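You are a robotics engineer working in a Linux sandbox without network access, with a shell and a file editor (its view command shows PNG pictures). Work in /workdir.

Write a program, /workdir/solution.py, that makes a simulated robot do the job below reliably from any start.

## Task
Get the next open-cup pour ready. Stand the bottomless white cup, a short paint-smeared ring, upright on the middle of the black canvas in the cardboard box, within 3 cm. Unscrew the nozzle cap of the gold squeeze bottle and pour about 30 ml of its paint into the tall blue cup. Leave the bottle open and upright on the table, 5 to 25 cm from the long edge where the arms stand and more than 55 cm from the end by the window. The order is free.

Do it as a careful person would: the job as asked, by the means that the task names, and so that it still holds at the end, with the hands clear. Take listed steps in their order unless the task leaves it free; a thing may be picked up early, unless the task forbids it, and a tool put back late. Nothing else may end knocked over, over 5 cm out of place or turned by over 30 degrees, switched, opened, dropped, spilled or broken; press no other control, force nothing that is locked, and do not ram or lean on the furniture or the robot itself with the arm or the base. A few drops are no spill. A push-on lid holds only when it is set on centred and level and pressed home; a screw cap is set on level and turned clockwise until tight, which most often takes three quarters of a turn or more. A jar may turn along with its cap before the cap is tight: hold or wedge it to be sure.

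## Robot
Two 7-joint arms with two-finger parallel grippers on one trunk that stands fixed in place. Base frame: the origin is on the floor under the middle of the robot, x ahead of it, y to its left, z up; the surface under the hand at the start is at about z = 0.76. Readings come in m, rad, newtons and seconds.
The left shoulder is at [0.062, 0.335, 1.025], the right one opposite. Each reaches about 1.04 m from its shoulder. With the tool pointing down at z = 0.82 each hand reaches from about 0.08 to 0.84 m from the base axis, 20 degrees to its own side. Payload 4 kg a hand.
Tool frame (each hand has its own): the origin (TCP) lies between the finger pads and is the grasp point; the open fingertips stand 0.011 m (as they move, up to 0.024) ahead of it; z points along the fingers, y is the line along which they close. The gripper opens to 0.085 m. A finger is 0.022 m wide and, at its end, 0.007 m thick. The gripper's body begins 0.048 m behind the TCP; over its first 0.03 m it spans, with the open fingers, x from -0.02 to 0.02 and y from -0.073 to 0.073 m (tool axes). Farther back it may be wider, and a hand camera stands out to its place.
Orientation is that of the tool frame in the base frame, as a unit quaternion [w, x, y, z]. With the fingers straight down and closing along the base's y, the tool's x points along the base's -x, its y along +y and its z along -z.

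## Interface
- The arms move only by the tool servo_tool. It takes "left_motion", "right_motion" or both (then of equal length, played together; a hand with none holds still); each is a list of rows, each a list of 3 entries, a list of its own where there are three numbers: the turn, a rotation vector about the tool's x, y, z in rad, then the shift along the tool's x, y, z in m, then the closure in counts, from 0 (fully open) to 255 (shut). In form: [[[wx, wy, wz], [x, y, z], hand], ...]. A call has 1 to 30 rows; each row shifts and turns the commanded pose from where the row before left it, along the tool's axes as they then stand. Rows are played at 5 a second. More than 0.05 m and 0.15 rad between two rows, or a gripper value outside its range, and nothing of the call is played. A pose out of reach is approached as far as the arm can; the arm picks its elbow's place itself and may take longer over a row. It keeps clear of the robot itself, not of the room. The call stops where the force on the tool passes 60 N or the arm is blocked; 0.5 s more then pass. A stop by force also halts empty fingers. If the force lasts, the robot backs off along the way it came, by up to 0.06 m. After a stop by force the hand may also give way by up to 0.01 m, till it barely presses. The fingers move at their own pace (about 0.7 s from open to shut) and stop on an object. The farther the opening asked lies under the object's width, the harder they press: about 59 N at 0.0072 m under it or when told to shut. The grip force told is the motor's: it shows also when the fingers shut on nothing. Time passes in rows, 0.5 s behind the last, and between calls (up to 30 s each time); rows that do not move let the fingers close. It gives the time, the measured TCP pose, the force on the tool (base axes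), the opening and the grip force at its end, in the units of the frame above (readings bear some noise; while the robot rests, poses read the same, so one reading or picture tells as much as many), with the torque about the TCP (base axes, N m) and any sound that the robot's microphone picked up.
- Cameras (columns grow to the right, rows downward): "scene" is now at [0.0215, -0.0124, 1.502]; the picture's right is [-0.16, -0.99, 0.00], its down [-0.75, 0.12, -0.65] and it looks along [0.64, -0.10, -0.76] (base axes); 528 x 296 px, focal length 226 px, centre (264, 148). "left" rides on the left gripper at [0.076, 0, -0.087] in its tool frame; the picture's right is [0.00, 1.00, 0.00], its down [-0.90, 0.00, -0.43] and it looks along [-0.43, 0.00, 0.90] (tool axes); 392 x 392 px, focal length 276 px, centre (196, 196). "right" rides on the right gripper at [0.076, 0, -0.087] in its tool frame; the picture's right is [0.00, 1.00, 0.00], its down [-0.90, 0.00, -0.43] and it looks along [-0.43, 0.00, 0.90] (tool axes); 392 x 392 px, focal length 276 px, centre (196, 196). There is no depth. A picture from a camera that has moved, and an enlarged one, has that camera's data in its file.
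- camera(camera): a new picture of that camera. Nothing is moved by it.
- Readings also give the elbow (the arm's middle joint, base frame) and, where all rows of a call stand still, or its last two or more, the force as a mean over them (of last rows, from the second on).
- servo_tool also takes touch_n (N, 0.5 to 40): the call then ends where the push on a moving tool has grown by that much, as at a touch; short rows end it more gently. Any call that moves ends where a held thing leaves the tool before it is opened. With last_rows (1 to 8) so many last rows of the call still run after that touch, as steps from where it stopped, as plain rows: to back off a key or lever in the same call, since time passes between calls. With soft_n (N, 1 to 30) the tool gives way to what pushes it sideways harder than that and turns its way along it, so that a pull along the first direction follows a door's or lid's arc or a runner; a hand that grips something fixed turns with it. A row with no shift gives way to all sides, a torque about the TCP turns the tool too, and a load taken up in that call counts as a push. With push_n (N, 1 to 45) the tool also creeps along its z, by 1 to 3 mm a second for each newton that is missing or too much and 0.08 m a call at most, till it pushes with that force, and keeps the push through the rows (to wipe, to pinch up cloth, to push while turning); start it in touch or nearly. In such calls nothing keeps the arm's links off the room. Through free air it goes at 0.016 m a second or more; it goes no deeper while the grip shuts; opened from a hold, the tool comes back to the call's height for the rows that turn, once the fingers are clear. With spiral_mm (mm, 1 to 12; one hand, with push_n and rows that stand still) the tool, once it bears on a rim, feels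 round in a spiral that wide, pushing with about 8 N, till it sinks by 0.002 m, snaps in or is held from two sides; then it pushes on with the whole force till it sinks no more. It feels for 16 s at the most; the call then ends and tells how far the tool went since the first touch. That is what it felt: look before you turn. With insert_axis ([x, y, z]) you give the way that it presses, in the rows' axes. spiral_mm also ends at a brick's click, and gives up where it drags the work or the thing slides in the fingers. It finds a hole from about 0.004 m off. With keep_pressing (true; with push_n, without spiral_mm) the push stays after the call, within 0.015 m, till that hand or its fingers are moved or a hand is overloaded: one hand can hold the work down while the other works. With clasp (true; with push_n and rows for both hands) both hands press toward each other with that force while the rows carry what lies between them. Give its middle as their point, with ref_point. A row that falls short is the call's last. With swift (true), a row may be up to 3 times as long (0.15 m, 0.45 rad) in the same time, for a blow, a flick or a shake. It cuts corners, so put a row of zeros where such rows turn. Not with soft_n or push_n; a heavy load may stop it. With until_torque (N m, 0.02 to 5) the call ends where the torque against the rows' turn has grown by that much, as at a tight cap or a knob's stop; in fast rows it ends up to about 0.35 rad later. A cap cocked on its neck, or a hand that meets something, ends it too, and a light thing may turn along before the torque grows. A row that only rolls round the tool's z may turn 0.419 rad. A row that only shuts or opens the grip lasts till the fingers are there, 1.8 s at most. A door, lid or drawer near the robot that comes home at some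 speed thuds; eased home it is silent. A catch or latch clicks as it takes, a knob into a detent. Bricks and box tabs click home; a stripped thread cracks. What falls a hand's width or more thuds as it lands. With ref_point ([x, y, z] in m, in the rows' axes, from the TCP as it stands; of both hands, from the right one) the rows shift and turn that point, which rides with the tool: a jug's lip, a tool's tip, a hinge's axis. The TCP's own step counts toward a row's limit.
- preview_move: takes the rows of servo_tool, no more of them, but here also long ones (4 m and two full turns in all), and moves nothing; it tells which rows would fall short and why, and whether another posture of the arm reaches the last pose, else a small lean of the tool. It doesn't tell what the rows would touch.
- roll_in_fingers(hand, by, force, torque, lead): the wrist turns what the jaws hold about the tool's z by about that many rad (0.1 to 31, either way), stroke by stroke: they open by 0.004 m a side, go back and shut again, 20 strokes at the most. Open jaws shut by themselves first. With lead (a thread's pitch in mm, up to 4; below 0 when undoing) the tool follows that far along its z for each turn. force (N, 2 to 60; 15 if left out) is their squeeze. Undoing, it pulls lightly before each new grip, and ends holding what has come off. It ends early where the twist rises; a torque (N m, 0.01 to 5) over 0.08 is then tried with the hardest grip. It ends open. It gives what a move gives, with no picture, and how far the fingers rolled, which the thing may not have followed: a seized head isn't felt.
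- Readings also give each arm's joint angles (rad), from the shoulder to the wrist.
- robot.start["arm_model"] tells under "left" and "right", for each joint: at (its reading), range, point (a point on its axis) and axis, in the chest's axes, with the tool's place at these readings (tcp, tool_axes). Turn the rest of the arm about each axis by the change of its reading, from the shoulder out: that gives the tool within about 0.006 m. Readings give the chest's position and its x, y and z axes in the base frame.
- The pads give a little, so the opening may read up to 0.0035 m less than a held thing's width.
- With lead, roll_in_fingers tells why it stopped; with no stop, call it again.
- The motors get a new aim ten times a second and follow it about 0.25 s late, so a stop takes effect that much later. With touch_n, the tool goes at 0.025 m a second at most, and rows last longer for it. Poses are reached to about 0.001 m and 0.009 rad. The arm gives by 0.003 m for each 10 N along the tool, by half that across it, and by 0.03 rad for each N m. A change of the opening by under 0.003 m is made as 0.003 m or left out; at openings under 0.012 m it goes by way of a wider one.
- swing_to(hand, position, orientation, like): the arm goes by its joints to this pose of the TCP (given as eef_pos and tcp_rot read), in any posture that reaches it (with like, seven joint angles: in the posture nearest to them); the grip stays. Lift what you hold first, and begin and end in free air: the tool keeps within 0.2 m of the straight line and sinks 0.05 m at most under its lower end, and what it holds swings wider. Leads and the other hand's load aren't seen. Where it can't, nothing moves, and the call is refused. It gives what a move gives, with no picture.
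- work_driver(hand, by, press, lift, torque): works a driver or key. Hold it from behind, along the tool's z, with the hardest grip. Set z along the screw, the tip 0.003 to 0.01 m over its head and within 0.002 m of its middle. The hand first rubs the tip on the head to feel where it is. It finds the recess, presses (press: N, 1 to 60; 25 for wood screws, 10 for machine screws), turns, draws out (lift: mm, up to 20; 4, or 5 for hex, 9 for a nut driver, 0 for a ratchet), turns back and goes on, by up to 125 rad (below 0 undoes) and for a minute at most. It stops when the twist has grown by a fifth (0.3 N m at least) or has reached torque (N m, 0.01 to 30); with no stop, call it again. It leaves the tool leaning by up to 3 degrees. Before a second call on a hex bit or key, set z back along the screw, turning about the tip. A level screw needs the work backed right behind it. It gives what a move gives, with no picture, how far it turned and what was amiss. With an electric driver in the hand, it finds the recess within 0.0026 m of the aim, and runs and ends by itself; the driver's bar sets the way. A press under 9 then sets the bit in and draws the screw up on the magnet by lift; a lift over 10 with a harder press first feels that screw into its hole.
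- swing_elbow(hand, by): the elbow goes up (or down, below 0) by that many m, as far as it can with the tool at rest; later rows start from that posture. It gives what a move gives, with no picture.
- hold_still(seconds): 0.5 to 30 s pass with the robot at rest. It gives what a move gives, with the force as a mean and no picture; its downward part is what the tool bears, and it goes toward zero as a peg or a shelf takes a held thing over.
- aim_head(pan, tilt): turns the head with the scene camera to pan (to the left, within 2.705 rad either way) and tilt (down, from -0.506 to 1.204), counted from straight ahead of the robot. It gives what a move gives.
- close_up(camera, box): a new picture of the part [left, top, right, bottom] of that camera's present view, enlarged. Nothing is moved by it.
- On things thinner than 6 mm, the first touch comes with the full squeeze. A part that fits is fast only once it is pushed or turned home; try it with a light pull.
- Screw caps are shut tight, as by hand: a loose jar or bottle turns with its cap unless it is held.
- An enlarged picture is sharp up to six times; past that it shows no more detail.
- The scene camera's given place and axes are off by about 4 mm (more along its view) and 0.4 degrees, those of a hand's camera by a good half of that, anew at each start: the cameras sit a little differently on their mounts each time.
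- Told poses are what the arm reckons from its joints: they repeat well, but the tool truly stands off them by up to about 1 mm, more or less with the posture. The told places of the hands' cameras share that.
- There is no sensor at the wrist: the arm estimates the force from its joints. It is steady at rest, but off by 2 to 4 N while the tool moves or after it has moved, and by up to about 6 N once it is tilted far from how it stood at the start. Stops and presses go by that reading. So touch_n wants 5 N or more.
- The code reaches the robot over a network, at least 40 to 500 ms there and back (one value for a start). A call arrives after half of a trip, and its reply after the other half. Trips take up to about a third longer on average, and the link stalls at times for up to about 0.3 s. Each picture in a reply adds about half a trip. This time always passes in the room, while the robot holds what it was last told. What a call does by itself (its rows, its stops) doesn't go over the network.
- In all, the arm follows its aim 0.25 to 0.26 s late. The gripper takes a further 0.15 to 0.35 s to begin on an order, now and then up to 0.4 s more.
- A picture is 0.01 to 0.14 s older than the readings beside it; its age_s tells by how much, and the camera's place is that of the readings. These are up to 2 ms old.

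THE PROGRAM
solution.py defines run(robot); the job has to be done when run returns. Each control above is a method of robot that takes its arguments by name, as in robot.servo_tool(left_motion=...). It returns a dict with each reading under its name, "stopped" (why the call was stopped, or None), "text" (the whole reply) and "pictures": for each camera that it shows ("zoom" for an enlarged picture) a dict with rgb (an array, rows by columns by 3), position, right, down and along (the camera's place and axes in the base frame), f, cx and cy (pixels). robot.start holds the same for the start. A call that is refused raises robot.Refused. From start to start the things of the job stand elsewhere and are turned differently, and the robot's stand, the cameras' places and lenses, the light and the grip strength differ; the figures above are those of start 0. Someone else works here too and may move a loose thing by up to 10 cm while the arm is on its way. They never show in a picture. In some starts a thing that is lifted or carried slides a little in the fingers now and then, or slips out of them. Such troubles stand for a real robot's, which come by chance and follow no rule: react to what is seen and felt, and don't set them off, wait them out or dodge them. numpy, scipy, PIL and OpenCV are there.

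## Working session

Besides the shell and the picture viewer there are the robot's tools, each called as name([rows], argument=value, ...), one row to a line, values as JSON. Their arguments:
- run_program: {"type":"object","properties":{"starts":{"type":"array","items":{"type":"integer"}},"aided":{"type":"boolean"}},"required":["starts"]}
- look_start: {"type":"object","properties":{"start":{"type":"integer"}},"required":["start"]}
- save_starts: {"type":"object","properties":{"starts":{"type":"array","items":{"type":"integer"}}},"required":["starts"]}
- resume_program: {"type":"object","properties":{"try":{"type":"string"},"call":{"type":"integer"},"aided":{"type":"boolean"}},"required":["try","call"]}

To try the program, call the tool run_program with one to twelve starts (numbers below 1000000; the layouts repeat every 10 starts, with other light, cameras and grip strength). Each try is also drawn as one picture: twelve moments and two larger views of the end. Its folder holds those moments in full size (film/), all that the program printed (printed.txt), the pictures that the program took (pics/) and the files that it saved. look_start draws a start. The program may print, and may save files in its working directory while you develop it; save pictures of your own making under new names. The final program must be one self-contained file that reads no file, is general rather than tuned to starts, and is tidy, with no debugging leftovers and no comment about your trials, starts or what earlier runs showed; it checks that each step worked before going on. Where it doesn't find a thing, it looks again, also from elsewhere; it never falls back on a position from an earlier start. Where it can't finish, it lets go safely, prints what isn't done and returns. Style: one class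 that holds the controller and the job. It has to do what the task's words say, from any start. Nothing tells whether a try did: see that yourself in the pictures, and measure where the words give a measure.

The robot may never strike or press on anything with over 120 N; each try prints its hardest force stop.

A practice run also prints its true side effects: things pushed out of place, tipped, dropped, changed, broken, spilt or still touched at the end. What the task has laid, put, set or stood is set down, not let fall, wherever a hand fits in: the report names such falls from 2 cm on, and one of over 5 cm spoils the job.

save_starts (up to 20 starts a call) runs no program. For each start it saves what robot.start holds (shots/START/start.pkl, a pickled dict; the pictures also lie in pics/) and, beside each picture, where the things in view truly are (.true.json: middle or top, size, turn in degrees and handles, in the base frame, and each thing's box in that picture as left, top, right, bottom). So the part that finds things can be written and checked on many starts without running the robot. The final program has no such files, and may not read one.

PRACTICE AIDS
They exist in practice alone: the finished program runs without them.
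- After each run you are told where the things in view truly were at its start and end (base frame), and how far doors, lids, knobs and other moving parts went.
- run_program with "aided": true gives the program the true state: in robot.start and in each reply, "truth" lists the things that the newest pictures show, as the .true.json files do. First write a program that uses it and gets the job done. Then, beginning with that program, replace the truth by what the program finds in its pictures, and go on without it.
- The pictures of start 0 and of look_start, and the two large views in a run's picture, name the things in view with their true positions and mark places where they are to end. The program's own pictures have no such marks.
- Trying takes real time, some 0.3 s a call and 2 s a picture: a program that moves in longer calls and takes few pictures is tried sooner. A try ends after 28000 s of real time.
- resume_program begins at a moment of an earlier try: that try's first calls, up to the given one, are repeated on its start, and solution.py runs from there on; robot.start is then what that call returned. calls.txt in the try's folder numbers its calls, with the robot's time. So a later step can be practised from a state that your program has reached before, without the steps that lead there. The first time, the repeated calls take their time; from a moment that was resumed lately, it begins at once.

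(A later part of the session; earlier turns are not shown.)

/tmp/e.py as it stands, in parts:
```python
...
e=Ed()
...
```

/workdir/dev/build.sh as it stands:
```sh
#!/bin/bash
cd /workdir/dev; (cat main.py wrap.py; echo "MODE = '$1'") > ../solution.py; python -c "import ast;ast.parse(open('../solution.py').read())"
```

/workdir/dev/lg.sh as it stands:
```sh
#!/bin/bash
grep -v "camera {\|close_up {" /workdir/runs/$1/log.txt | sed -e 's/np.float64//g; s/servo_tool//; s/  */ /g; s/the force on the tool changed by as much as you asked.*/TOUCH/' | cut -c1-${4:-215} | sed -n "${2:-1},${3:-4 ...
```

```bash
cd /workdir/dev; for s in 60 61 62 63 65 68; do echo == $s; grep -n "MOVED\|TROUBLE\|settled\|empty\|seat\|force on the tool\|dump" ../runs/016_start$s/log.txt | grep -v "close_up\|camera {" | sed -e 's/np.float[0-9]*//g; s/array//g; s/  */ /g' | cut -c1-170 | grep -v "MOVED gold" ; done
```

```text
== 60
38: seat [ 0.2071 1. -0.006 -0. 0.1282] True
57:36 105.6 open_bottle>put_aside>set_down servo_tool left [0.3743, 0.1599, 0.7839] q [ 0.74 0.58 0.34 2.16 -0.44 0.46 -2.15] el 1.3759 F [0.0, -1.1, 1.3] op 0.0367 55.0 
61: seat [ 0.2034 0. -0.004 -0. 0.107 ] False
63: seat [ 0.2032 0. -0.004 -0. 0.1061] False
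79: seat [ 0.2195 0. -0.001 -0.0045 0.108 ] False
88: seat [ 0.2179 0. -0.001 -0.0015 0.1333] False
90: empty [0.7599 0.0296 0.1899] (([-0.09, -0.33]), (44.49), 0.88, ([759.91, 29.61, 0.07]), 1.0)
186: settled 27.8 (([-0.1 , -0.42]), (44.52), 0.82, ([770.35, 31.18, 0.17]), 1.0)
190: seat [ 0.2086 0. -0.003 -0.003 0.1019] False
201: seat [ 0.2063 0. 0.003 -0.0075 0.1045] False
205:123 202.9 leave_bottle>stand_bottle>set_down servo_tool right [0.4244, -0.0797, 0.8392] q [-0.22 1.27 -0.07 1.98 1.76 -1.48 0.08] el 1.151 F [3.9, 0.1, -1.0] op 0.049
206:124 204.1 leave_bottle>stand_bottle>set_down servo_tool right [0.4244, -0.0797, 0.8391] q [-0.22 1.27 -0.07 1.98 1.76 -1.48 0.08] el 1.1512 F [3.6, 0.2, -1.4] op 0.04
218:132 214.9 dump>grip servo_tool left [0.3804, 0.4599, 1.1503] q [-0.98 0.33 0.04 1.55 2.39 -1.89 -0.9 ] el 1.423 F [0.1, 2.5, 0.8] op 0.0853 0.0 
219:133 217.6 dump>swing swing_to left [0.4185, 0.1379, 1.0997] q [-0.38 0.52 -0.02 2.24 1.74 -1.63 -0.38] el 1.3901 F [-0.1, 5.1, 2.8] op 0.0853 0.1 
220: MOVED bottomless plastic cup [0.386, 0.329, 0.779] -> [0.388, 0.331, 0.776] tilt 1
221:134 220.0 dump servo_tool left [0.415, 0.1568, 0.8207] q [-0.39 1.28 0.03 2.09 1.78 -1.49 0.24] el 1.144 F [2.9, 1.0, 19.5] op 0.0853 0.0 
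222: MOVED bottomless plastic cup [0.388, 0.331, 0.776] -> [0.387, 0.327, 0.779] tilt 5
224:135 221.8 dump servo_tool left [0.4275, 0.1104, 0.8218] q [-0.32 1.32 -0.06 2.1 1.66 -1.46 0.26] el 1.13 F [0.8, 3.7, 3.3] op 0.0853 0.1 stopped in row 6 (left hand):
225:136 223.0 dump>grip servo_tool left [0.4276, 0.1105, 0.8232] q [-0.33 1.32 -0.07 2.1 1.66 -1.46 0.27] el 1.129 F [0.7, 3.7, 2.7] op 0.0693 0.0 
226: MOVED bottomless plastic cup [0.387, 0.327, 0.779] -> [0.387, 0.326, 0.779] tilt 0
227:137 225.2 dump servo_tool left [0.4402, 0.0293, 0.9112] q [-0.18 1.1 -0.21 2.2 1.45 -1.39 0.16] el 1.218 F [0.4, 4.8, 4.0] op 0.0693 0.1 
228: MOVED blue rinsing cup [0.439, 0.028, 0.815] -> [0.497, 0.026, 0.815] tilt 0
229:138 230.4 dump servo_tool left [0.4407, 0.0299, 0.9164] q [-0.08 1.07 -0.08 2.21 1.42 -1.52 2.76] el 1.2259 F [0.0, 3.1, 1.9] op 0.0693 0.1 
230:139 238.1 dump hold_still {'seconds': 7}
== 61
37: seat [ 0.1945 1. -0.004 -0. 0.1256] True
49: seat [ 0.2419 1. -0.004 0.0015 0.1489] True
52:30 57.0 bring_bottle_into_reach>stand_bottle>set_down servo_tool right [0.3992, -0.2305, 0.8352] q [-0.66 1.28 -0.14 1.88 2.19 -1.46 -0.06] el 1.146 F [-0.5, -2.3, 3.3
61: seat [ 0.2434 1. -0.004 -0. 0.1481] True
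80:49 122.5 open_bottle>put_aside>set_down servo_tool left [0.3399, 0.1201, 0.7845] q [ 0.8 0.56 0.22 2.17 -0.27 0.44 -2.11] el 1.38 F [0.8, 1.2, 1.7] op 0.0367 58.1 stop
84: seat [ 0.2326 0. -0.001 -0.0015 0.1394] False
86: seat [ 0.2324 0. -0.001 -0.0015 0.1397] False
101: seat [ 0.2312 0. -0.004 0.0015 0.1435] False
110: seat [ 0.2123 0. -0.001 0.0015 0.1478] False
112: empty [0.7604 0.0293 0.2968] (([ 0.18, -0.68]), (43.97), 1.0, ([760.42, 29.3 , 0.12]), 1.0)
204: settled 29.0 (([ 0.18, -0.58]), (43.95), 0.89, ([771.23, 30.93, 0.08]), 1.0)
208: seat [ 0.2207 0. -0.003 0.0015 0.1371] False
219: seat [ 0.2049 0. -0.001 0.0015 0.1133] False
223:131 219.0 leave_bottle>stand_bottle>set_down servo_tool right [0.4292, -0.23, 0.8349] q [-0.62 1.29 -0.15 1.79 2.16 -1.49 -0.14] el 1.144 F [-0.4, -0.6, 4.4] op 0.049
234:139 229.8 dump>grip servo_tool left [0.3804, 0.4602, 1.1498] q [-0.98 0.33 0.04 1.55 2.39 -1.89 -0.9 ] el 1.4232 F [-0.1, 3.8, -0.6] op 0.0853 0.0 
235:140 233.6 dump>swing swing_to left [0.374, -0.0219, 1.0999] q [ 0.1 0.51 -0.04 2.27 1.45 -1.5 -0.36] el 1.3931 F [0.2, 6.1, 0.0] op 0.0853 0.0 
237:141 236.1 dump servo_tool left [0.3743, -0.0014, 0.8142] q [ 0.08 1.36 0.01 2.09 1.51 -1.6 0.31] el 1.1129 F [0.7, 4.6, 0.0] op 0.0853 0.0 
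238:142 238.9 dump servo_tool left [0.371, -0.1349, 0.8158] q [ 0.31 1.35 -0.18 2. 1.19 -1.48 0.25] el 1.118 F [-0.6, 5.6, -1.1] op 0.0853 0.0 
239:143 240.4 dump>grip servo_tool left [0.371, -0.1344, 0.8159] q [ 0.31 1.35 -0.18 2. 1.19 -1.48 0.26] el 1.1179 F [0.2, 6.3, -1.0] op 0.0707 6.2 
240:144 241.4 dump>grip servo_tool left [0.371, -0.1345, 0.8159] q [ 0.31 1.35 -0.18 2. 1.19 -1.48 0.26] el 1.1179 F [0.3, 6.2, -0.7] op 0.0707 6.7 
241: MOVED blue rinsing cup [0.372, -0.137, 0.815] -> [0.372, -0.137, 0.914] tilt 0
242:145 242.8 dump servo_tool left [0.3711, -0.135, 0.9157] q [ 0.3 1.08 -0.22 2.14 1.15 -1.42 0.14] el 1.223 F [-0.8, 4.8, -1.7] op 0.0707 6.0 
243: MOVED blue rinsing cup [0.372, -0.137, 0.914] -> [0.373, -0.137, 0.918] tilt 150
244:146 247.3 dump servo_tool left [0.3712, -0.1351, 0.9144] q [ 0.61 1.08 0.2 2.14 1.06 -1.76 2.59] el 1.224 F [-1.2, 4.9, -1.3] op 0.0707 6.3 
245:147 255.1 dump hold_still {'seconds': 7}
== 62
38: seat [ 0.2102 1. -0.004 0.003 0.1324] True
57:36 96.8 open_bottle>put_aside>set_down servo_tool left [0.418, 0.2792, 0.7925] q [ 0.47 0.58 0.46 2.14 -0.51 0.52 -1.9 ] el 1.376 F [-2.4, -1.0, -0.1] op 0.0364 70.8 s
58:37 97.9 open_bottle>put_aside>set_down servo_tool left [0.4182, 0.2792, 0.7925] q [ 0.47 0.58 0.46 2.14 -0.51 0.52 -1.9 ] el 1.376 F [-1.4, -0.4, -1.0] op 0.0364 70.2 
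62: seat [ 0.2158 0. -0.002 0.0015 0.1316] False
64: seat [ 0.2147 0. -0.003 0.003 0.1308] False
80: seat [0.2197 0. 0. 0.0015 0.1534] False
88: seat [ 0.2094 0. -0.004 0.0045 0.1032] False
90: empty [0.7599 0.0296 0.2162] (([ 0.44, -0.35]), (44.52), 0.93, ([759.94, 29.56, 0.42]), 1.0)
195: settled 28.5 (([ 0.48, -0.37]), (44.54), 0.91, ([770.58, 31.42, 0.3 ]), 1.0)
199: seat [ 0.2166 0. -0.002 0.0015 0.1503] False
210: seat [ 0.1943 0. -0.003 0.003 0.1 ] False
212:129 176.1 leave_bottle>stand_bottle>set_down servo_tool right [0.4578, 0.0904, 0.8349] q [ 0.26 1.3 -0.12 2.05 1.01 -1.58 0.23] el 1.1392 F [0.3, -1.6, 0.4] op 0.0512
223:137 187.2 dump>grip servo_tool left [0.3797, 0.4599, 1.1501] q [-0.98 0.33 0.04 1.55 2.39 -1.89 -0.9 ] el 1.4231 F [-4.4, 1.5, -0.6] op 0.0848 0.1 
224:138 189.6 dump>swing swing_to left [0.3196, 0.2308, 1.0995] q [-0.7 0.52 -0.01 2.21 2.21 -1.82 -0.32] el 1.3887 F [-3.9, 1.0, 0.3] op 0.0848 0.1 
225:139 192.0 dump servo_tool left [0.3194, 0.2508, 0.8149] q [-0.7 1.34 0.03 2. 2.28 -1.46 0.17] el 1.123 F [-4.6, -0.5, -0.4] op 0.0848 0.0 
226:140 194.6 dump servo_tool left [0.3224, 0.1199, 0.8163] q [-0.52 1.41 -0.17 2.18 1.97 -1.22 0.34] el 1.0941 F [-4.3, 1.0, 0.4] op 0.0848 0.0 
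227:141 195.7 dump>grip servo_tool left [0.3223, 0.1202, 0.8167] q [-0.52 1.41 -0.17 2.18 1.97 -1.23 0.34] el 1.0949 F [-4.9, 1.4, 2.3] op 0.0708 9.1 
228:142 196.5 dump>grip servo_tool left [0.3223, 0.1202, 0.8167] q [-0.52 1.41 -0.17 2.18 1.97 -1.23 0.34] el 1.0941 F [-4.7, 1.2, 2.3] op 0.0708 8.4 
229: MOVED blue rinsing cup [0.322, 0.118, 0.815] -> [0.321, 0.118, 0.913] tilt 0
230:143 197.7 dump servo_tool left [0.3217, 0.1204, 0.9145] q [-0.53 1.12 -0.21 2.34 1.95 -1.27 0.22] el 1.209 F [-3.3, 0.1, 0.5] op 0.0708 8.6 
231: MOVED blue rinsing cup [0.321, 0.118, 0.913] -> [0.323, 0.119, 0.916] tilt 150
232:144 202.1 dump servo_tool left [0.3228, 0.1205, 0.915] q [-0.87 1.29 -0.64 2.32 2.11 -0.86 2.6 ] el 1.1461 F [-3.3, 0.6, 0.3] op 0.0708 7.7 
233:145 209.6 dump hold_still {'seconds': 7}
== 63
40: seat [ 0.2001 1. -0.007 0.0015 0.1227] True
59:36 110.7 open_bottle>put_aside>set_down servo_tool left [0.3316, -0.1191, 0.7839] q [ 1.19 0.81 0.28 1.57 -0.28 0.8 -2.54] el 1.3129 F [1.0, 2.1, 1.9] op 0.0363 62.5 s
63: seat [ 0.2057 0. -0.003 -0.0015 0.1259] False
65: seat [ 0.2057 0. -0.003 -0.0015 0.1278] False
81: seat [ 0.2206 0. -0.003 -0. 0.1266] False
90: seat [ 0.2081 0. -0.003 -0. 0.1256] False
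92: empty [0.7625 0.0294 0.2265] (([ 0.1 , -0.54]), (44.57), 0.99, ([762.52, 29.42, 0.27]), 1.0)
189: settled 29.2 (([ 0.01, -0.51]), (44.56), 0.85, ([773.4 , 31.05, 0.36]), 1.0)
193: seat [ 0.2136 0. -0.003 -0. 0.1241] False
204: seat [ 0.2047 0. -0.003 0.0015 0.1023] False
208:123 233.1 leave_bottle>stand_bottle>set_down servo_tool right [0.4521, -0.05, 0.8347] q [-0.15 1.28 -0.09 1.9 1.69 -1.48 0.02] el 1.1479 F [-0.8, -0.1, 3.2] op 0.0499
222:133 247.9 dump>grip servo_tool left [0.3803, 0.4602, 1.1498] q [-1. 0.33 0.02 1.55 2.39 -1.88 -0.91] el 1.4231 F [2.2, 0.5, -1.5] op 0.085 0.0 
223:134 250.4 dump>swing swing_to left [0.3817, 0.1773, 1.0998] q [-0.47 0.55 -0.02 2.14 1.99 -1.76 -0.41] el 1.383 F [0.3, 0.6, -2.1] op 0.085 0.0 
224: MOVED bottomless plastic cup [0.384, 0.336, 0.779] -> [0.384, 0.337, 0.776] tilt 0
225:135 253.1 dump servo_tool left [0.3826, 0.1927, 0.8308] q [-0.47 1.2 0.02 2.02 2.05 -1.45 0.1 ] el 1.176 F [2.2, -8.4, 40.7] op 0.085 0.0 
226: MOVED bottomless plastic cup [0.384, 0.337, 0.776] -> [0.382, 0.335, 0.778] tilt 1
227:136 254.5 dump servo_tool left [0.3854, 0.1845, 0.8274] q [-0.43 1.15 0.04 2.07 1.99 -1.4 0.09] el 1.1949 F [1.4, 2.0, 2.6] op 0.085 0.2 stopped in row 3 (left hand):
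228:137 256.0 dump>grip servo_tool left [0.3852, 0.1844, 0.8289] q [-0.44 1.17 0.04 2.06 2. -1.41 0.1 ] el 1.188 F [1.7, 1.9, 5.4] op 0.069 0.1 
229: MOVED bottomless plastic cup [0.382, 0.334, 0.778] -> [0.382, 0.326, 0.779] tilt 0
230:138 257.9 dump servo_tool left [0.3881, 0.0676, 0.9158] q [-0.28 1.1 -0.17 2.18 1.75 -1.41 0.1 ] el 1.2181 F [2.5, 1.6, -2.0] op 0.069 0.0 
231: MOVED blue rinsing cup [0.388, 0.067, 0.815] -> [0.446, 0.053, 0.815] tilt 0
232:139 262.6 dump servo_tool left [0.388, 0.0672, 0.9142] q [-0.42 1.13 -0.37 2.18 1.8 -1.22 2.67] el 1.205 F [2.2, 0.9, -1.9] op 0.069 0.0 
233:140 270.4 dump hold_still {'seconds': 7}
== 65
37: seat [ 0.1797 1. -0.006 -0. 0.1177] True
49: seat [ 0.2082 1. -0.005 -0. 0.1323] True
52:30 52.8 bring_bottle_into_reach>stand_bottle>set_down servo_tool right [0.3736, -0.23, 0.8352] q [-0.82 1.32 -0.13 2.15 2.04 -1.3 0.22] el 1.129 F [-4.2, 1.0, -0.9] op
62: seat [ 0.2123 1. -0.006 -0. 0.1355] True
81:49 117.4 open_bottle>put_aside>set_down servo_tool left [0.364, 0.0407, 0.7846] q [ 0.96 0.65 0.28 1.96 -0.32 0.56 -2.29] el 1.3591 F [-0.6, -0.4, 0.2] op 0.0369 70.5 
85: seat [ 0.2126 0. -0.004 -0.0015 0.1152] False
87: seat [ 0.2124 0. -0.004 -0.0015 0.116 ] False
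102: seat [ 0.2219 0. -0.002 -0.0015 0.1381] False
111: seat [ 0.2134 0. -0.002 -0.0015 0.1265] False
113: empty [0.7602 0.0297 0.2131] (([ 0.11, -0.53]), (44.64), 1.0, ([760.18, 29.71, -0.31]), 1.0)
210: settled 28.7 (([ 0.13, -0.49]), (44.65), 0.88, ([770.9 , 31.27, -0.38]), 0.98)
214: seat [ 0.2164 0. -0.003 -0. 0.1221] False
225: seat [ 0.2193 0. -0.002 -0.0015 0.1138] False
227:132 202.1 leave_bottle>stand_bottle>set_down servo_tool right [0.3732, -0.2302, 0.8349] q [-0.74 1.29 -0.19 1.95 2.25 -1.37 -0.04] el 1.142 F [-4.9, 2.3, 0.0] op 0.04
238:140 211.3 dump>grip servo_tool left [0.3801, 0.4601, 1.1505] q [-0.99 0.33 0.03 1.55 2.39 -1.89 -0.91] el 1.423 F [-1.8, -0.5, 1.4] op 0.0853 0.0 
239:141 214.7 dump>swing swing_to left [0.357, 0.0049, 1.0999] q [ 0.02 0.49 -0.04 2.33 1.52 -1.54 -0.32] el 1.3973 F [-2.1, -0.5, 2.6] op 0.0853 0.0 
240:142 217.1 dump servo_tool left [0.356, 0.0268, 0.8146] q [-0.02 1.38 0. 2.14 1.59 -1.57 0.38] el 1.1072 F [-3.3, -1.5, 3.7] op 0.0853 0.0 
241: MOVED blue rinsing cup [0.359, -0.11, 0.815] -> [0.359, -0.115, 0.815] tilt 0
243:143 219.7 dump servo_tool left [0.3599, -0.1102, 0.8153] q [ 0.24 1.36 -0.2 2.06 1.25 -1.47 0.32] el 1.1121 F [-3.2, 0.0, 3.4] op 0.0853 0.1 
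244: MOVED blue rinsing cup [0.359, -0.115, 0.815] -> [0.36, -0.118, 0.815] tilt 0
245:144 221.3 dump>grip servo_tool left [0.3598, -0.1099, 0.8156] q [ 0.24 1.36 -0.2 2.06 1.25 -1.47 0.32] el 1.1121 F [-3.0, 0.3, 4.3] op 0.0697 10.5 
246:145 222.1 dump>grip servo_tool left [0.3598, -0.1099, 0.8156] q [ 0.24 1.36 -0.2 2.06 1.25 -1.47 0.32] el 1.1121 F [-2.9, 0.3, 4.5] op 0.0697 9.5 
247: MOVED blue rinsing cup [0.36, -0.118, 0.815] -> [0.359, -0.118, 0.915] tilt 0
248:146 223.4 dump servo_tool left [0.3585, -0.1096, 0.9152] q [ 0.22 1.09 -0.24 2.2 1.21 -1.42 0.2 ] el 1.2188 F [-2.7, -1.9, 2.8] op 0.0697 9.9 
249: MOVED blue rinsing cup [0.359, -0.118, 0.915] -> [0.358, -0.117, 0.911] tilt 151
250:147 227.8 dump servo_tool left [0.3596, -0.11, 0.914] q [ 0.51 1.08 0.13 2.21 1.14 -1.74 2.7 ] el 1.2221 F [-2.3, -0.6, 2.0] op 0.0689 7.2 
251:148 235.4 dump hold_still {'seconds': 7}
== 68
38: seat [ 0.2265 1. -0.004 -0. 0.1337] True
57:36 110.4 open_bottle>put_aside>set_down servo_tool left [0.37, 0.1601, 0.7841] q [ 0.74 0.57 0.32 2.17 -0.39 0.45 -2.01] el 1.3771 F [0.3, 0.2, 1.9] op 0.0363 68.6 sto
61: seat [ 0.2136 0. -0.003 -0. 0.1448] False
63: seat [ 0.2129 0. -0.003 -0. 0.1362] False
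79: seat [ 0.2207 0. -0.001 -0.003 0.1309] False
88: seat [ 0.2057 0. -0.004 -0. 0.1169] False
90: empty [0.7611 0.0292 0.2445] (([ 0.5 , -0.58]), (43.79), 0.81, ([761.12, 29.16, 0.54]), 1.0)
182: settled 34.9 (([ 0.46, -0.57]), (43.82), 0.81, ([773.91, 31.08, 0.41]), 1.0)
186: seat [ 0.2161 0. 0. -0.0015 0.1182] False
197: seat [ 0.2027 0. 0. -0.0015 0.0955] False
201:121 225.4 leave_bottle>stand_bottle>set_down servo_tool right [0.377, -0.1303, 0.8347] q [-0.41 1.29 -0.09 2.07 1.93 -1.41 0.18] el 1.1409 F [-0.3, -2.6, -0.6] op 0.0
212:129 238.0 dump>grip servo_tool left [0.3804, 0.4597, 1.15] q [-0.98 0.33 0.04 1.55 2.38 -1.89 -0.9 ] el 1.4229 F [-0.7, -0.8, 1.6] op 0.0851 0.1 
213:130 241.0 dump>swing swing_to left [0.3252, 0.0947, 1.1] q [-0.27 0.49 -0.03 2.31 1.89 -1.67 -0.32] el 1.396 F [-0.1, -0.7, 2.0] op 0.0847 0.1 
214:131 243.7 dump servo_tool left [0.3284, 0.1148, 0.8218] q [-0.3 1.34 0. 2.13 1.94 -1.44 0.32] el 1.122 F [0.0, -1.0, 19.7] op 0.0851 0.6 
215: MOVED bottomless plastic cup [0.406, 0.308, 0.779] -> [0.416, 0.297, 0.779] tilt 0
217:132 246.6 dump servo_tool left [0.3168, -0.0138, 0.8207] q [-0.06 1.38 -0.21 2.19 1.58 -1.32 0.43] el 1.1081 F [-0.1, 7.0, 29.2] op 0.0851 2.1 
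218: MOVED bottomless plastic cup [0.416, 0.297, 0.779] -> [0.419, 0.297, 0.779] tilt 0
219: MOVED blue rinsing cup [0.315, -0.016, 0.815] -> [0.318, -0.02, 0.815] tilt 0
221:133 248.3 dump>grip servo_tool left [0.3185, -0.0146, 0.8214] q [-0.06 1.38 -0.21 2.18 1.59 -1.32 0.42] el 1.106 F [5.0, 3.8, 29.1] op 0.0718 11.3 
222:134 249.4 dump>grip servo_tool left [0.3184, -0.0146, 0.8214] q [-0.06 1.38 -0.21 2.18 1.59 -1.32 0.42] el 1.106 F [5.1, 3.8, 29.3] op 0.0718 10.8 
223: MOVED blue rinsing cup [0.318, -0.02, 0.815] -> [0.314, -0.021, 0.898] tilt 4
224:135 250.9 dump servo_tool left [0.315, -0.0147, 0.9033] q [-0.08 1.18 -0.25 2.31 1.56 -1.35 0.29] el 1.185 F [-0.2, -0.9, 2.6] op 0.071 7.6 
225: MOVED blue rinsing cup [0.314, -0.021, 0.898] -> [0.318, -0.022, 0.92] tilt 149
226:136 255.8 dump servo_tool left [0.3153, -0.016, 0.9148] q [-0.07 1.13 -0.25 2.32 1.56 -1.34 2.91] el 1.2059 F [-1.0, -1.4, 2.0] op 0.071 7.2 
227:137 263.7 dump hold_still {'seconds': 7}
```

```bash
cd /workdir/dev; ./e <<'E'
e.rep('MENISCUS = 0.0007', 'MENISCUS = 0.0011')
E
./build.sh pour; grep -h "take_bottle>take>grip" ../runs/016_start6[0-8]/log.txt | awk '{print $(NF-1), $NF}' | head -20
```

```text
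0.0512 44.1
0.0512 43.8
0.0505 59.2
0.0505 58.6
0.0505 58.5
0.0505 59.3
0.0512 56.2
0.0512 55.9
0.0503 49.0
0.0503 49.0
0.0507 71.3
0.0507 71.5
0.0497 71.1
0.0497 71.4
0.0507 67.8
0.0507 67.4
```

run_program(starts=[70,71,72,73,74,75,76,77,78,79], aided=true)

```text
start 70: the program ran to its end; ended at 258 s after 164 calls; force stops 0; side effects: none; picture: runs/017_start70/film.png
truly, at the start (base frame, m): bottomless plastic cup middle [0.386, 0.329, 0.779], turned -85.0 degrees; wet black canvas middle [0.918, 0.047, 0.827], turned -48.0 degrees; gold paint bottle middle [0.437, -0.163, 0.839], turned 25.0 degrees; blue rinsing cup middle [0.44, 0.029, 0.815], turned -139.0 degrees; table front edge top [0.405, -0.15, 0.76], turned -90.0 degrees; gold paint bottle nozzle cap middle [0.437, -0.163, 0.928], turned 25.0 degrees; black paint bottle nozzle cap middle [0.7, -0.502, 0.978], turned -105.0 degrees
truly, at the end (base frame, m): bottomless plastic cup middle [0.92, 0.05, 0.868], turned -36.0 degrees; wet black canvas middle [0.918, 0.047, 0.827], turned -47.0 degrees; gold paint bottle middle [0.396, -0.082, 0.839], turned 38.0 degrees; blue rinsing cup middle [0.44, 0.029, 0.815], turned -139.0 degrees; table front edge top [0.405, -0.15, 0.76], turned -90.0 degrees; black paint bottle nozzle cap middle [0.7, -0.502, 0.978], turned -105.0 degrees; black paint bottle middle [0.7, -0.502, 0.864], turned -105.0 degrees; white mixing cup middle [0.65, -0.61, 0.808], turned -90.0 degrees
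truly, parts that move: paint spinner turns from 0 (shut) to 360 (open) degrees: -0 at the start, -0 to 0.5 on the way, 0.5 at the end
The blue cup holds about 29 ml.
The job is done.

start 71: the program ran to its end; ended at 306 s after 179 calls; force stops 0; side effects: none; picture: runs/017_start71/film.png
truly, at the start (base frame, m): bottomless plastic cup middle [0.442, 0.029, 0.779], turned 128.0 degrees; wet black canvas middle [0.917, -0.053, 0.827], turned -48.0 degrees; gold paint bottle middle [0.447, -0.452, 0.839], turned 21.0 degrees; blue rinsing cup middle [0.371, -0.135, 0.815], turned 165.0 degrees; table front edge top [0.405, -0.25, 0.76], turned -90.0 degrees; gold paint bottle nozzle cap middle [0.447, -0.452, 0.928], turned 21.0 degrees; cardboard splash box middle [0.897, -0.025, 0.871], turned -90.0 degrees
truly, at the end (base frame, m): bottomless plastic cup middle [0.916, -0.052, 0.868], turned -179.0 degrees; wet black canvas middle [0.917, -0.054, 0.827], turned -49.0 degrees; gold paint bottle middle [0.426, -0.242, 0.839], turned 44.0 degrees; blue rinsing cup middle [0.371, -0.135, 0.815], turned 165.0 degrees; table front edge top [0.405, -0.25, 0.76], turned -90.0 degrees; black paint bottle nozzle cap middle [0.7, -0.609, 0.978], turned -105.0 degrees; black paint bottle middle [0.7, -0.609, 0.864], turned -105.0 degrees
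truly, parts that move: paint spinner turns from 0 (shut) to 360 (open) degrees: -0 at the start, -1.2 to -0 on the way, -1.2 at the end
The blue cup holds about 35 ml.
The job is done.

start 72: the program ran to its end; ended at 234 s after 161 calls; force stops 0; side effects: none; picture: runs/017_start72/film.png
truly, at the start (base frame, m): bottomless plastic cup middle [0.467, 0.422, 0.779], turned -177.0 degrees; wet black canvas middle [0.917, -0.003, 0.827], turned -48.0 degrees; gold paint bottle middle [0.458, -0.101, 0.839], turned 74.0 degrees; blue rinsing cup middle [0.322, 0.12, 0.815], turned -85.0 degrees; table front edge top [0.405, -0.2, 0.76], turned -90.0 degrees; gold paint bottle nozzle cap middle [0.458, -0.101, 0.928], turned 74.0 degrees; black paint bottle nozzle cap middle [0.7, -0.457, 0.978], turned -105.0 degrees
truly, at the end (base frame, m): bottomless plastic cup middle [0.918, -0.004, 0.868], turned -157.0 degrees; wet black canvas middle [0.918, -0.003, 0.827], turned -47.0 degrees; gold paint bottle middle [0.46, 0.097, 0.839], turned 81.0 degrees; blue rinsing cup middle [0.322, 0.12, 0.815], turned -85.0 degrees; table front edge top [0.405, -0.2, 0.76], turned -90.0 degrees; black paint bottle nozzle cap middle [0.7, -0.457, 0.978], turned -105.0 degrees; black paint bottle middle [0.7, -0.457, 0.864], turned -105.0 degrees; gold paint bottle nozzle cap middle [0.421, 0.28, 0.783], turned 32.0 degrees
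truly, parts that move: paint spinner turns from 0 (shut) to 360 (open) degrees: -0 at the start, -0 to 0.7 on the way, 0.7 at the end
The blue cup holds about 28 ml.
The job is done.

start 73: the program ran to its end; ended at 252 s after 156 calls; force stops 0; side effects: none; picture: runs/017_start73/film.png
truly, at the start (base frame, m): bottomless plastic cup middle [0.384, 0.336, 0.779], turned 76.0 degrees; wet black canvas middle [0.918, 0.047, 0.827], turned -48.0 degrees; gold paint bottle middle [0.362, -0.232, 0.839], turned 98.0 degrees; blue rinsing cup middle [0.388, 0.067, 0.815], turned 172.0 degrees; table front edge top [0.405, -0.15, 0.76], turned -90.0 degrees; gold paint bottle nozzle cap middle [0.362, -0.232, 0.928], turned 98.0 degrees; black paint bottle nozzle cap middle [0.661, -0.45, 0.978], turned -105.0 degrees
truly, at the end (base frame, m): bottomless plastic cup middle [0.916, 0.049, 0.868], turned 118.0 degrees; wet black canvas middle [0.917, 0.046, 0.827], turned -48.0 degrees; gold paint bottle middle [0.423, -0.048, 0.839], turned 106.0 degrees; blue rinsing cup middle [0.388, 0.067, 0.815], turned 172.0 degrees; table front edge top [0.405, -0.15, 0.76], turned -90.0 degrees; black paint bottle nozzle cap middle [0.661, -0.45, 0.978], turned -105.0 degrees; black paint bottle middle [0.661, -0.45, 0.864], turned -105.0 degrees; gold paint bottle nozzle cap middle [0.37, 0.239, 0.783], turned 26.0 degrees; white mixing cup middle [0.65, -0.61, 0.808], turned -90.0 degrees
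truly, parts that move: paint spinner turns from 0 (shut) to 360 (open) degrees: -0 at the start, -0.8 to -0 on the way, -0.8 at the end
The blue cup holds about 28 ml.
The job is done.

start 74: the program ran to its end; ended at 255 s after 171 calls; force stops 0; side effects: none; picture: runs/017_start74/film.png
truly, at the start (base frame, m): bottomless plastic cup middle [0.554, 0.163, 0.779], turned -152.0 degrees; wet black canvas middle [0.967, -0.003, 0.827], turned -48.0 degrees; gold paint bottle middle [0.404, -0.318, 0.839], turned -131.0 degrees; blue rinsing cup middle [0.38, -0.013, 0.815], turned -179.0 degrees; table front edge top [0.455, -0.2, 0.76], turned -90.0 degrees; gold paint bottle nozzle cap middle [0.404, -0.318, 0.928], turned -131.0 degrees; black paint bottle nozzle cap middle [0.75, -0.448, 0.978], turned -105.0 degrees; black paint bottle middle [0.75, -0.448, 0.864], turned -105.0 degrees
truly, at the end (base frame, m): bottomless plastic cup middle [0.969, -0.002, 0.868], turned 179.0 degrees; wet black canvas middle [0.968, -0.003, 0.827], turned -48.0 degrees; gold paint bottle middle [0.508, -0.051, 0.839], turned -124.0 degrees; blue rinsing cup middle [0.38, -0.013, 0.815], turned -179.0 degrees; table front edge top [0.455, -0.2, 0.76], turned -90.0 degrees; black paint bottle nozzle cap middle [0.75, -0.448, 0.978], turned -105.0 degrees; black paint bottle middle [0.75, -0.448, 0.864], turned -105.0 degrees
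truly, parts that move: paint spinner turns from 0 (shut) to 360 (open) degrees: -0 at the start, -0 to -0 on the way, -0 at the end
The blue cup holds about 28 ml.
The job is done.

start 75: the program ran to its end; ended at 264 s after 176 calls; force stops 0; side effects: none; picture: runs/017_start75/film.png
truly, at the start (base frame, m): bottomless plastic cup middle [0.288, 0.269, 0.779], turned -170.0 degrees; wet black canvas middle [0.868, -0.053, 0.827], turned -48.0 degrees; gold paint bottle middle [0.413, -0.493, 0.839], turned 146.0 degrees; blue rinsing cup middle [0.359, -0.11, 0.815], turned -48.0 degrees; table front edge top [0.355, -0.25, 0.76], turned -90.0 degrees; gold paint bottle nozzle cap middle [0.413, -0.493, 0.928], turned 146.0 degrees; black paint bottle nozzle cap middle [0.692, -0.55, 0.978], turned -105.0 degrees; black paint bottle middle [0.692, -0.55, 0.864], turned -105.0 degrees; white mixing cup middle [0.6, -0.71, 0.808], turned -90.0 degrees
truly, at the end (base frame, m): bottomless plastic cup middle [0.864, -0.053, 0.868], turned -96.0 degrees; wet black canvas middle [0.867, -0.053, 0.827], turned -47.0 degrees; gold paint bottle middle [0.321, -0.219, 0.839], turned 164.0 degrees; blue rinsing cup middle [0.359, -0.11, 0.815], turned -48.0 degrees; table front edge top [0.355, -0.25, 0.76], turned -90.0 degrees; black paint bottle nozzle cap middle [0.692, -0.55, 0.978], turned -105.0 degrees; black paint bottle middle [0.692, -0.55, 0.864], turned -105.0 degrees
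truly, parts that move: paint spinner turns from 0 (shut) to 360 (open) degrees: -0 at the start, -0 to 0.2 on the way, 0.2 at the end
The blue cup holds about 29 ml.
The job is done.

start 76: the program ran to its end; ended at 302 s after 151 calls; force stops 0; side effects: none; picture: runs/017_start76/film.png
truly, at the start (base frame, m): bottomless plastic cup middle [0.449, 0.114, 0.779], turned -105.0 degrees; wet black canvas middle [0.868, 0.047, 0.827], turned -48.0 degrees; gold paint bottle middle [0.341, -0.166, 0.839], turned 20.0 degrees; blue rinsing cup middle [0.261, 0.194, 0.815], turned 112.0 degrees; table front edge top [0.355, -0.15, 0.76], turned -90.0 degrees; gold paint bottle nozzle cap middle [0.341, -0.166, 0.928], turned 20.0 degrees; black paint bottle nozzle cap middle [0.65, -0.494, 0.978], turned -105.0 degrees
truly, at the end (base frame, m): bottomless plastic cup middle [0.865, 0.05, 0.868], turned -146.0 degrees; wet black canvas middle [0.868, 0.047, 0.827], turned -48.0 degrees; gold paint bottle middle [0.404, 0.202, 0.839], turned 37.0 degrees; blue rinsing cup middle [0.261, 0.194, 0.815], turned 112.0 degrees; table front edge top [0.355, -0.15, 0.76], turned -90.0 degrees; black paint bottle nozzle cap middle [0.65, -0.494, 0.978], turned -105.0 degrees; black paint bottle middle [0.65, -0.494, 0.864], turned -105.0 degrees; gold paint bottle nozzle cap middle [0.366, 0.399, 0.783], turned -32.0 degrees; white mixing cup middle [0.6, -0.61, 0.808], turned -90.0 degrees
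truly, parts that move: paint spinner turns from 0 (shut) to 360 (open) degrees: -0 at the start, -0.2 to -0 on the way, -0.2 at the end
The blue cup holds about 29 ml.
The job is done.

start 77: the program ran to its end; ended at 263 s after 160 calls; force stops 0; side effects: none; picture: runs/017_start77/film.png
truly, at the start (base frame, m): bottomless plastic cup middle [0.311, 0.228, 0.779], turned 114.0 degrees; wet black canvas middle [0.918, 0.047, 0.827], turned -48.0 degrees; gold paint bottle middle [0.503, 0.001, 0.839], turned 133.0 degrees; blue rinsing cup middle [0.33, 0.336, 0.815], turned 85.0 degrees; table front edge top [0.405, -0.15, 0.76], turned -90.0 degrees; gold paint bottle nozzle cap middle [0.503, 0.001, 0.928], turned 133.0 degrees
truly, at the end (base frame, m): bottomless plastic cup middle [0.919, 0.047, 0.868], turned 26.0 degrees; wet black canvas middle [0.918, 0.047, 0.827], turned -47.0 degrees; gold paint bottle middle [0.449, 0.256, 0.839], turned 165.0 degrees; blue rinsing cup middle [0.33, 0.336, 0.815], turned 85.0 degrees; table front edge top [0.405, -0.15, 0.76], turned -90.0 degrees; black paint bottle nozzle cap middle [0.7, -0.36, 0.978], turned -105.0 degrees; black paint bottle middle [0.7, -0.36, 0.864], turned -105.0 degrees; white mixing cup middle [0.65, -0.61, 0.808], turned -90.0 degrees
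truly, parts that move: paint spinner turns from 0 (shut) to 360 (open) degrees: -0 at the start, -0 to 0.2 on the way, 0.2 at the end
open_bottle: the cap slipped out of the fingers
The blue cup holds about 29 ml.
The job is done.

start 78: the program ran to its end; ended at 275 s after 165 calls; force stops 0; side effects: none; picture: runs/017_start78/film.png
truly, at the start (base frame, m): bottomless plastic cup middle [0.406, 0.308, 0.779], turned 42.0 degrees; wet black canvas middle [0.868, -0.003, 0.827], turned -48.0 degrees; gold paint bottle middle [0.356, -0.217, 0.839], turned 89.0 degrees; blue rinsing cup middle [0.315, -0.016, 0.815], turned 110.0 degrees; table front edge top [0.355, -0.2, 0.76], turned -90.0 degrees; gold paint bottle nozzle cap middle [0.356, -0.217, 0.928], turned 89.0 degrees; black paint bottle nozzle cap middle [0.65, -0.531, 0.978], turned -105.0 degrees
truly, at the end (base frame, m): bottomless plastic cup middle [0.865, 0.004, 0.868], turned 81.0 degrees; wet black canvas middle [0.868, -0.003, 0.827], turned -48.0 degrees; gold paint bottle middle [0.377, -0.121, 0.839], turned 104.0 degrees; blue rinsing cup middle [0.315, -0.016, 0.815], turned 110.0 degrees; table front edge top [0.355, -0.2, 0.76], turned -90.0 degrees; black paint bottle nozzle cap middle [0.65, -0.531, 0.978], turned -105.0 degrees; black paint bottle middle [0.65, -0.531, 0.864], turned -105.0 degrees; white mixing cup middle [0.6, -0.66, 0.808], turned -90.0 degrees
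truly, parts that move: paint spinner turns from 0 (shut) to 360 (open) degrees: -0 at the start, -0 to 0.1 on the way, 0.1 at the end
The blue cup holds about 36 ml.
The job is done.

start 79: the program ran to its end; ended at 284 s after 167 calls; force stops 0; side effects: none; picture: runs/017_start79/film.png
truly, at the start (base frame, m): bottomless plastic cup middle [0.463, 0.165, 0.779], turned 156.0 degrees; wet black canvas middle [0.868, 0.047, 0.827], turned -48.0 degrees; gold paint bottle middle [0.33, -0.369, 0.839], turned 70.0 degrees; blue rinsing cup middle [0.456, -0.128, 0.815], turned -1.0 degrees; table front edge top [0.355, -0.15, 0.76], turned -90.0 degrees; black paint bottle nozzle cap middle [0.562, -0.45, 0.978], turned -105.0 degrees; gold paint bottle nozzle cap middle [0.33, -0.369, 0.928], turned 70.0 degrees; black paint bottle middle [0.562, -0.45, 0.864], turned -105.0 degrees; cardboard splash box middle [0.847, 0.075, 0.871], turned -90.0 degrees; white mixing cup middle [0.6, -0.61, 0.808], turned -90.0 degrees; paint spinner middle [0.85, 0.05, 0.795], turned to -0.0 degrees (shut 0.0, open 360.0)
truly, at the end (base frame, m): bottomless plastic cup middle [0.866, 0.047, 0.868], turned 116.0 degrees; wet black canvas middle [0.867, 0.046, 0.827], turned -48.0 degrees; gold paint bottle middle [0.311, -0.171, 0.839], turned 76.0 degrees; blue rinsing cup middle [0.456, -0.128, 0.815], turned -1.0 degrees; table front edge top [0.355, -0.15, 0.76], turned -90.0 degrees; black paint bottle nozzle cap middle [0.562, -0.45, 0.978], turned -105.0 degrees; black paint bottle middle [0.562, -0.45, 0.864], turned -105.0 degrees; white mixing cup middle [0.6, -0.61, 0.808], turned -90.0 degrees; turquoise paint bottle nozzle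 cap middle [0.802, -0.51, 0.928], turned -102.0 degrees
truly, parts that move: paint spinner turns from 0 (shut) to 360 (open) degrees: -0 at the start, -0.7 to -0 on the way, -0.6 at the end
The blue cup holds about 28 ml.
The job is done.
```

```bash
cd /workdir/dev; ./lg.sh 017_start77 45 110 230; grep -h SOUND ../runs/017_*/log.txt
```

```text
 spot cup [0.3239 0.3428] [0.96] err [-6.1233 6.8222] true [0.33 0.336 0.815]
 choose take the bottle [((0.014), 0.002)] 65 of 4
45 104.7 open_bottle>hold_bottle>grip right [0.4202, -0.48, 1.1497] q [-1.1 0.69 -0.08 1.57 2.08 -2.05 -0.77] el 1.3501 F [1.5, 1.1, -0.5] op 0.0752 0.1 
46 108.3 open_bottle>hold_bottle>move right [0.4509, -0.096, 1.0351] q [-0.56 0.77 -0.52 2.44 1.3 -1.23 0.09] el 1.329 F [0.2, 1.3, -1.6] op 0.0752 0.1 
47 110.3 open_bottle>hold_bottle>move right [0.4534, -0.0963, 0.8352] q [-0.48 1.42 -0.33 2.25 1.4 -1.3 0.55] el 1.09 F [-0.5, 1.1, -0.3] op 0.0752 0.1 
 spot bottle [0.5053 0.0017] [0.86] err [2.3152 0.7415] true [0.503 0.001 0.839]
49 111.7 open_bottle>hold_bottle>move right [0.4806, -0.0524, 0.8355] q [-0.38 1.42 -0.42 2.19 1.26 -1.27 0.52] el 1.092 F [0.5, 0.3, -0.7] op 0.0752 0.0 
 spot bottle [0.5048 0.001 ] [0.88] err [1.7893 0.0061] true [0.503 0.001 0.839]
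51 113.7 hold_bottle>take_bottle>move right [0.5047, 0.0009, 0.8348] q [-0.25 1.41 -0.49 2.11 1.13 -1.23 0.5 ] el 1.0951 F [0.2, 1.2, -0.1] op 0.0752 0.0 
52 115.8 take_bottle>take>grip right [0.5045, 0.0007, 0.835] q [-0.25 1.41 -0.49 2.11 1.13 -1.23 0.5 ] el 1.0951 F [0.1, 1.1, -0.1] op 0.0512 73.3 
53 116.6 take_bottle>take>grip right [0.5045, 0.0007, 0.835] q [-0.25 1.41 -0.49 2.11 1.13 -1.23 0.5 ] el 1.0951 F [0.1, 1.2, -0.1] op 0.0512 73.3 
 seat [ 0.2044 1. -0.004 -0. 0.1159] True
55 127.1 open_bottle>unscrew>swing swing_to left [0.3603, 0.1503, 1.0801] q [ 0.52 0.1 -0.02 1.65 0. 1.4 -0.11] el 1.4441 F [2.1, 1.6, -0.4] op 0.0851 0.0 
56 129.3 open_bottle>unscrew>move left [0.5044, 0.0001, 0.9794] q [ 0.62 0.63 -0.04 1.18 0.02 1.33 -0.22] el 1.3641 F [0.5, -0.3, 1.3] op 0.0851 0.1 
57 130.6 open_bottle>unscrew>grip left [0.5039, 0.0002, 0.9796] q [ 0.62 0.63 -0.04 1.18 0.02 1.33 -0.22] el 1.3641 F [0.6, -1.3, 0.6] op 0.0604 0.1 
58 133.2 open_bottle>unscrew left [0.5044, 0.0007, 0.929] q [ 0.62 0.67 -0.04 1.28 0.02 1.19 -0.22] el 1.3541 F [1.7, 0.7, 1.7] op 0.0604 0.0 
59 134.4 open_bottle>unscrew>grip left [0.5043, 0.0006, 0.9291] q [ 0.62 0.67 -0.04 1.28 0.02 1.19 -0.22] el 1.3541 F [1.7, 0.4, 1.5] op 0.0363 20.0 
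60 135.2 open_bottle>unscrew>grip left [0.5043, 0.0006, 0.9291] q [ 0.62 0.67 -0.04 1.28 0.02 1.19 -0.22] el 1.3541 F [1.6, 0.4, 1.9] op 0.0363 20.0 
 MOVED gold paint bottle nozzle cap [0.505, 0.001, 0.929] -> [0.503, 0.0, 0.937] tilt 0
61 162.3 open_bottle>unscrew roll_in_fingers left [0.5025, -0.0004, 0.9375] q [ 1. 0.72 0.7 1.29 -0.47 1.29 -3.01] el 1.3371 F [1.9, 0.9, -0.5] op 0.0363 74.4 it has come off its thread and is still held an, tilt: [0.0, 0.918]|fin
 MOVED gold paint bottle nozzle cap [0.503, 0.0, 0.937] -> [0.503, 0.0, 0.975] tilt 0
62 163.7 open_bottle>unscrew>move left [0.5024, -0.0002, 0.9756] q [ 1. 0.69 0.71 1.21 -0.44 1.39 -3.04] el 1.3461 F [1.6, 0.9, 0.0] op 0.0363 75.3 
 spot cup [0.3286 0.3396] [0.74] err [-1.3915 3.6455] true [0.33 0.336 0.815]
 choose put the cap down [((0.062), (0.005))] [0.3326 0. 0.7835] of 28
 MOVED gold paint bottle nozzle cap [0.503, 0.0, 0.975] -> [0.328, 0.024, 0.797] tilt 67
64 165.8 open_bottle>put_aside>move left [0.3327, -0.0002, 0.9748] q [ 1.7 0.64 1.36 1.7 -0.65 1.35 -2.94] el 1.358 F [3.0, 1.7, 1.1] op 0.0 28.1 stopped in row 5 (left hand): the held thing left the tool; the commanded pose is no
 SOUND heard: thud
TROUBLE the cap slipped out of the fingers
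 MOVED gold paint bottle nozzle cap [0.328, 0.024, 0.797] -> [0.319, 0.042, 0.781] tilt 125
 MOVED gold paint bottle nozzle cap [0.319, 0.042, 0.781] -> [0.31, 0.058, 0.775] tilt 111
 MOVED gold paint bottle nozzle cap [0.31, 0.058, 0.775] -> [0.303, 0.071, 0.773] tilt 116
68 168.1 park>grip left [0.333, -0.0001, 0.9747] q [ 1.7 0.64 1.36 1.69 -0.65 1.35 -2.94] el 1.358 F [2.9, 1.8, 1.5] op 0.0752 0.0 
69 169.7 park>lift_clear>move left [0.3325, 0.0002, 1.1206] q [ 1.71 0.58 1.56 1.33 -0.6 1.77 -3. ] el 1.3731 F [0.3, -0.7, -0.7] op 0.0749 0.1 
70 184.1 park>swing swing_to left [0.3799, 0.4599, 1.1505] q [-0.98 0.32 0.04 1.55 2.39 -1.88 -0.9 ] el 1.424 F [3.0, -3.2, -3.7] op 0.0752 0.0 
 seat [ 0.1877 0. -0.003 -0.0015 0.1093] False
 seat [ 0.1867 0. -0.003 -0.0015 0.1088] False
 seat [ 0.1881 0. -0.003 -0.0015 0.1085] False
 spot cup [0.3285 0.3402] [1.0] err [-1.5127 4.2149] true [0.33 0.336 0.815]
 pour plan (90, -1, 90)
75 187.5 pour>swing swing_to left [0.3279, 0.4677, 1.1352] q [-0.88 0.24 -0.01 1.47 2.74 -1.89 -0.74] el 1.433 F [2.0, 0.1, -2.3] op 0.0749 0.0 
 spot cup [0.3302 0.3361] [1.0] err [0.1864 0.1384] true [0.33 0.336 0.815]
 MOVED gold paint bottle [0.503, -0.001, 0.839] -> [0.503, -0.001, 0.869] tilt 0
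77 189.2 pour>carry_bottle>move right [0.5041, 0.0008, 0.8651] q [-0.26 1.34 -0.52 2.16 1.1 -1.21 0.48] el 1.126 F [0.5, 1.2, -1.6] op 0.0495 66.0 
 MOVED gold paint bottle [0.503, -0.001, 0.869] -> [0.503, -0.001, 0.973] tilt 0
78 190.9 pour>carry_bottle>move right [0.5037, 0.0013, 0.9689] q [-0.31 1.06 -0.64 2.26 1. -1.13 0.34] el 1.2329 F [0.7, 0.2, -2.4] op 0.0495 66.2 
 MOVED gold paint bottle [0.503, -0.001, 0.973] -> [0.449, 0.34, 0.973] tilt 0
79 194.5 pour>carry_bottle>move right [0.4494, 0.3421, 0.969] q [ 0.32 1.24 -0.8 1.52 1.16 -0.7 -0.05] el 1.165 F [-0.2, -0.1, -2.0] op 0.0495 65.8 
80 196.5 pour>carry_bottle>raise_elbow swing_elbow right [0.4496, 0.3421, 0.9688] q [ 0.65 1.06 -0.17 1.53 0.96 -1.11 -0.35] el 1.2311 F [1.1, 0.9, -2.1] op 0.0495 66.0 
 seat [ 0.2284 0. -0.001 -0.0015 0.1391] False
82 198.2 pour>move left [0.3296, 0.4628, 1.035] q [-0.86 0.31 0. 1.71 2.75 -1.61 -0.63] el 1.4251 F [0.2, -0.7, 0.4] op 0.0749 0.0 
 spot cup [0.3301 0.337 ] [0.93] err [0.1365 1.0264] true [0.33 0.336 0.815]
 MOVED gold paint bottle [0.449, 0.34, 0.972] -> [0.449, 0.337, 0.976] tilt 0
84 199.2 pour>move right [0.4494, 0.3385, 0.9721] q [ 0.64 1.05 -0.18 1.54 0.97 -1.11 -0.35] el 1.234 F [0.0, 0.0, -2.7] op 0.0495 65.9 
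 MOVED gold paint bottle [0.449, 0.337, 0.976] -> [0.407, 0.333, 0.921] tilt 50
85 201.4 pour>tilt_to>move right [0.4079, 0.3386, 0.9213] q [ 0.8 1.11 0.01 1.63 0.82 -1.28 0.57] el 1.213 F [0.6, 1.6, -2.4] op 0.0495 66.3 
 seat [ 0.1953 0. 0.002 -0.003 0.1065] False
 empty [0.7583 0.0303 0.1729] (array([-0.21, -2.29]), (45.16), 0.97, array([758.33, 30.27, 0.09]), 0.97)
 MOVED gold paint bottle [0.407, 0.334, 0.921] -> [0.411, 0.335, 0.922] tilt 60
88 203.0 stream>tilt_to>move right [0.4118, 0.3396, 0.9226] q [ 0.83 1.11 0.05 1.61 0.81 -1.31 0.72] el 1.21 F [0.1, 0.0, -1.6] op 0.0495 65.3 
 flow 60 0.0 0.0 (array([-0.25, -2.21]), (45.12), 0.9, array([758.42, 30.27, 0.07]), 0.97)
 MOVED gold paint bottle [0.411, 0.335, 0.922] -> [0.412, 0.335, 0.921] tilt 63
90 204.0 stream>tilt_to>move right [0.4124, 0.3406, 0.9209] q [ 0.83 1.12 0.06 1.61 0.79 -1.32 0.77] el 1.207 F [0.8, -0.3, -2.8] op 0.0495 66.0 
 flow 62.5 0.0 0.0 (array([-0.3 , -2.26]), (45.13), 0.8, array([758.35, 30.27, 0.06]), 0.97)
 MOVED gold paint bottle [0.412, 0.335, 0.921] -> [0.413, 0.335, 0.918] tilt 65
92 205.1 stream>tilt_to>move right [0.4134, 0.3398, 0.9182] q [ 0.84 1.12 0.07 1.61 0.79 -1.32 0.8 ] el 1.207 F [0.5, 0.4, -2.8] op 0.0495 65.7 
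 flow 65.0 0.0 0.0 (array([-0.31, -2.26]), (45.12), 0.79, array([758.39, 30.25, 0.04]), 0.97)
      SOUND heard: thud
```

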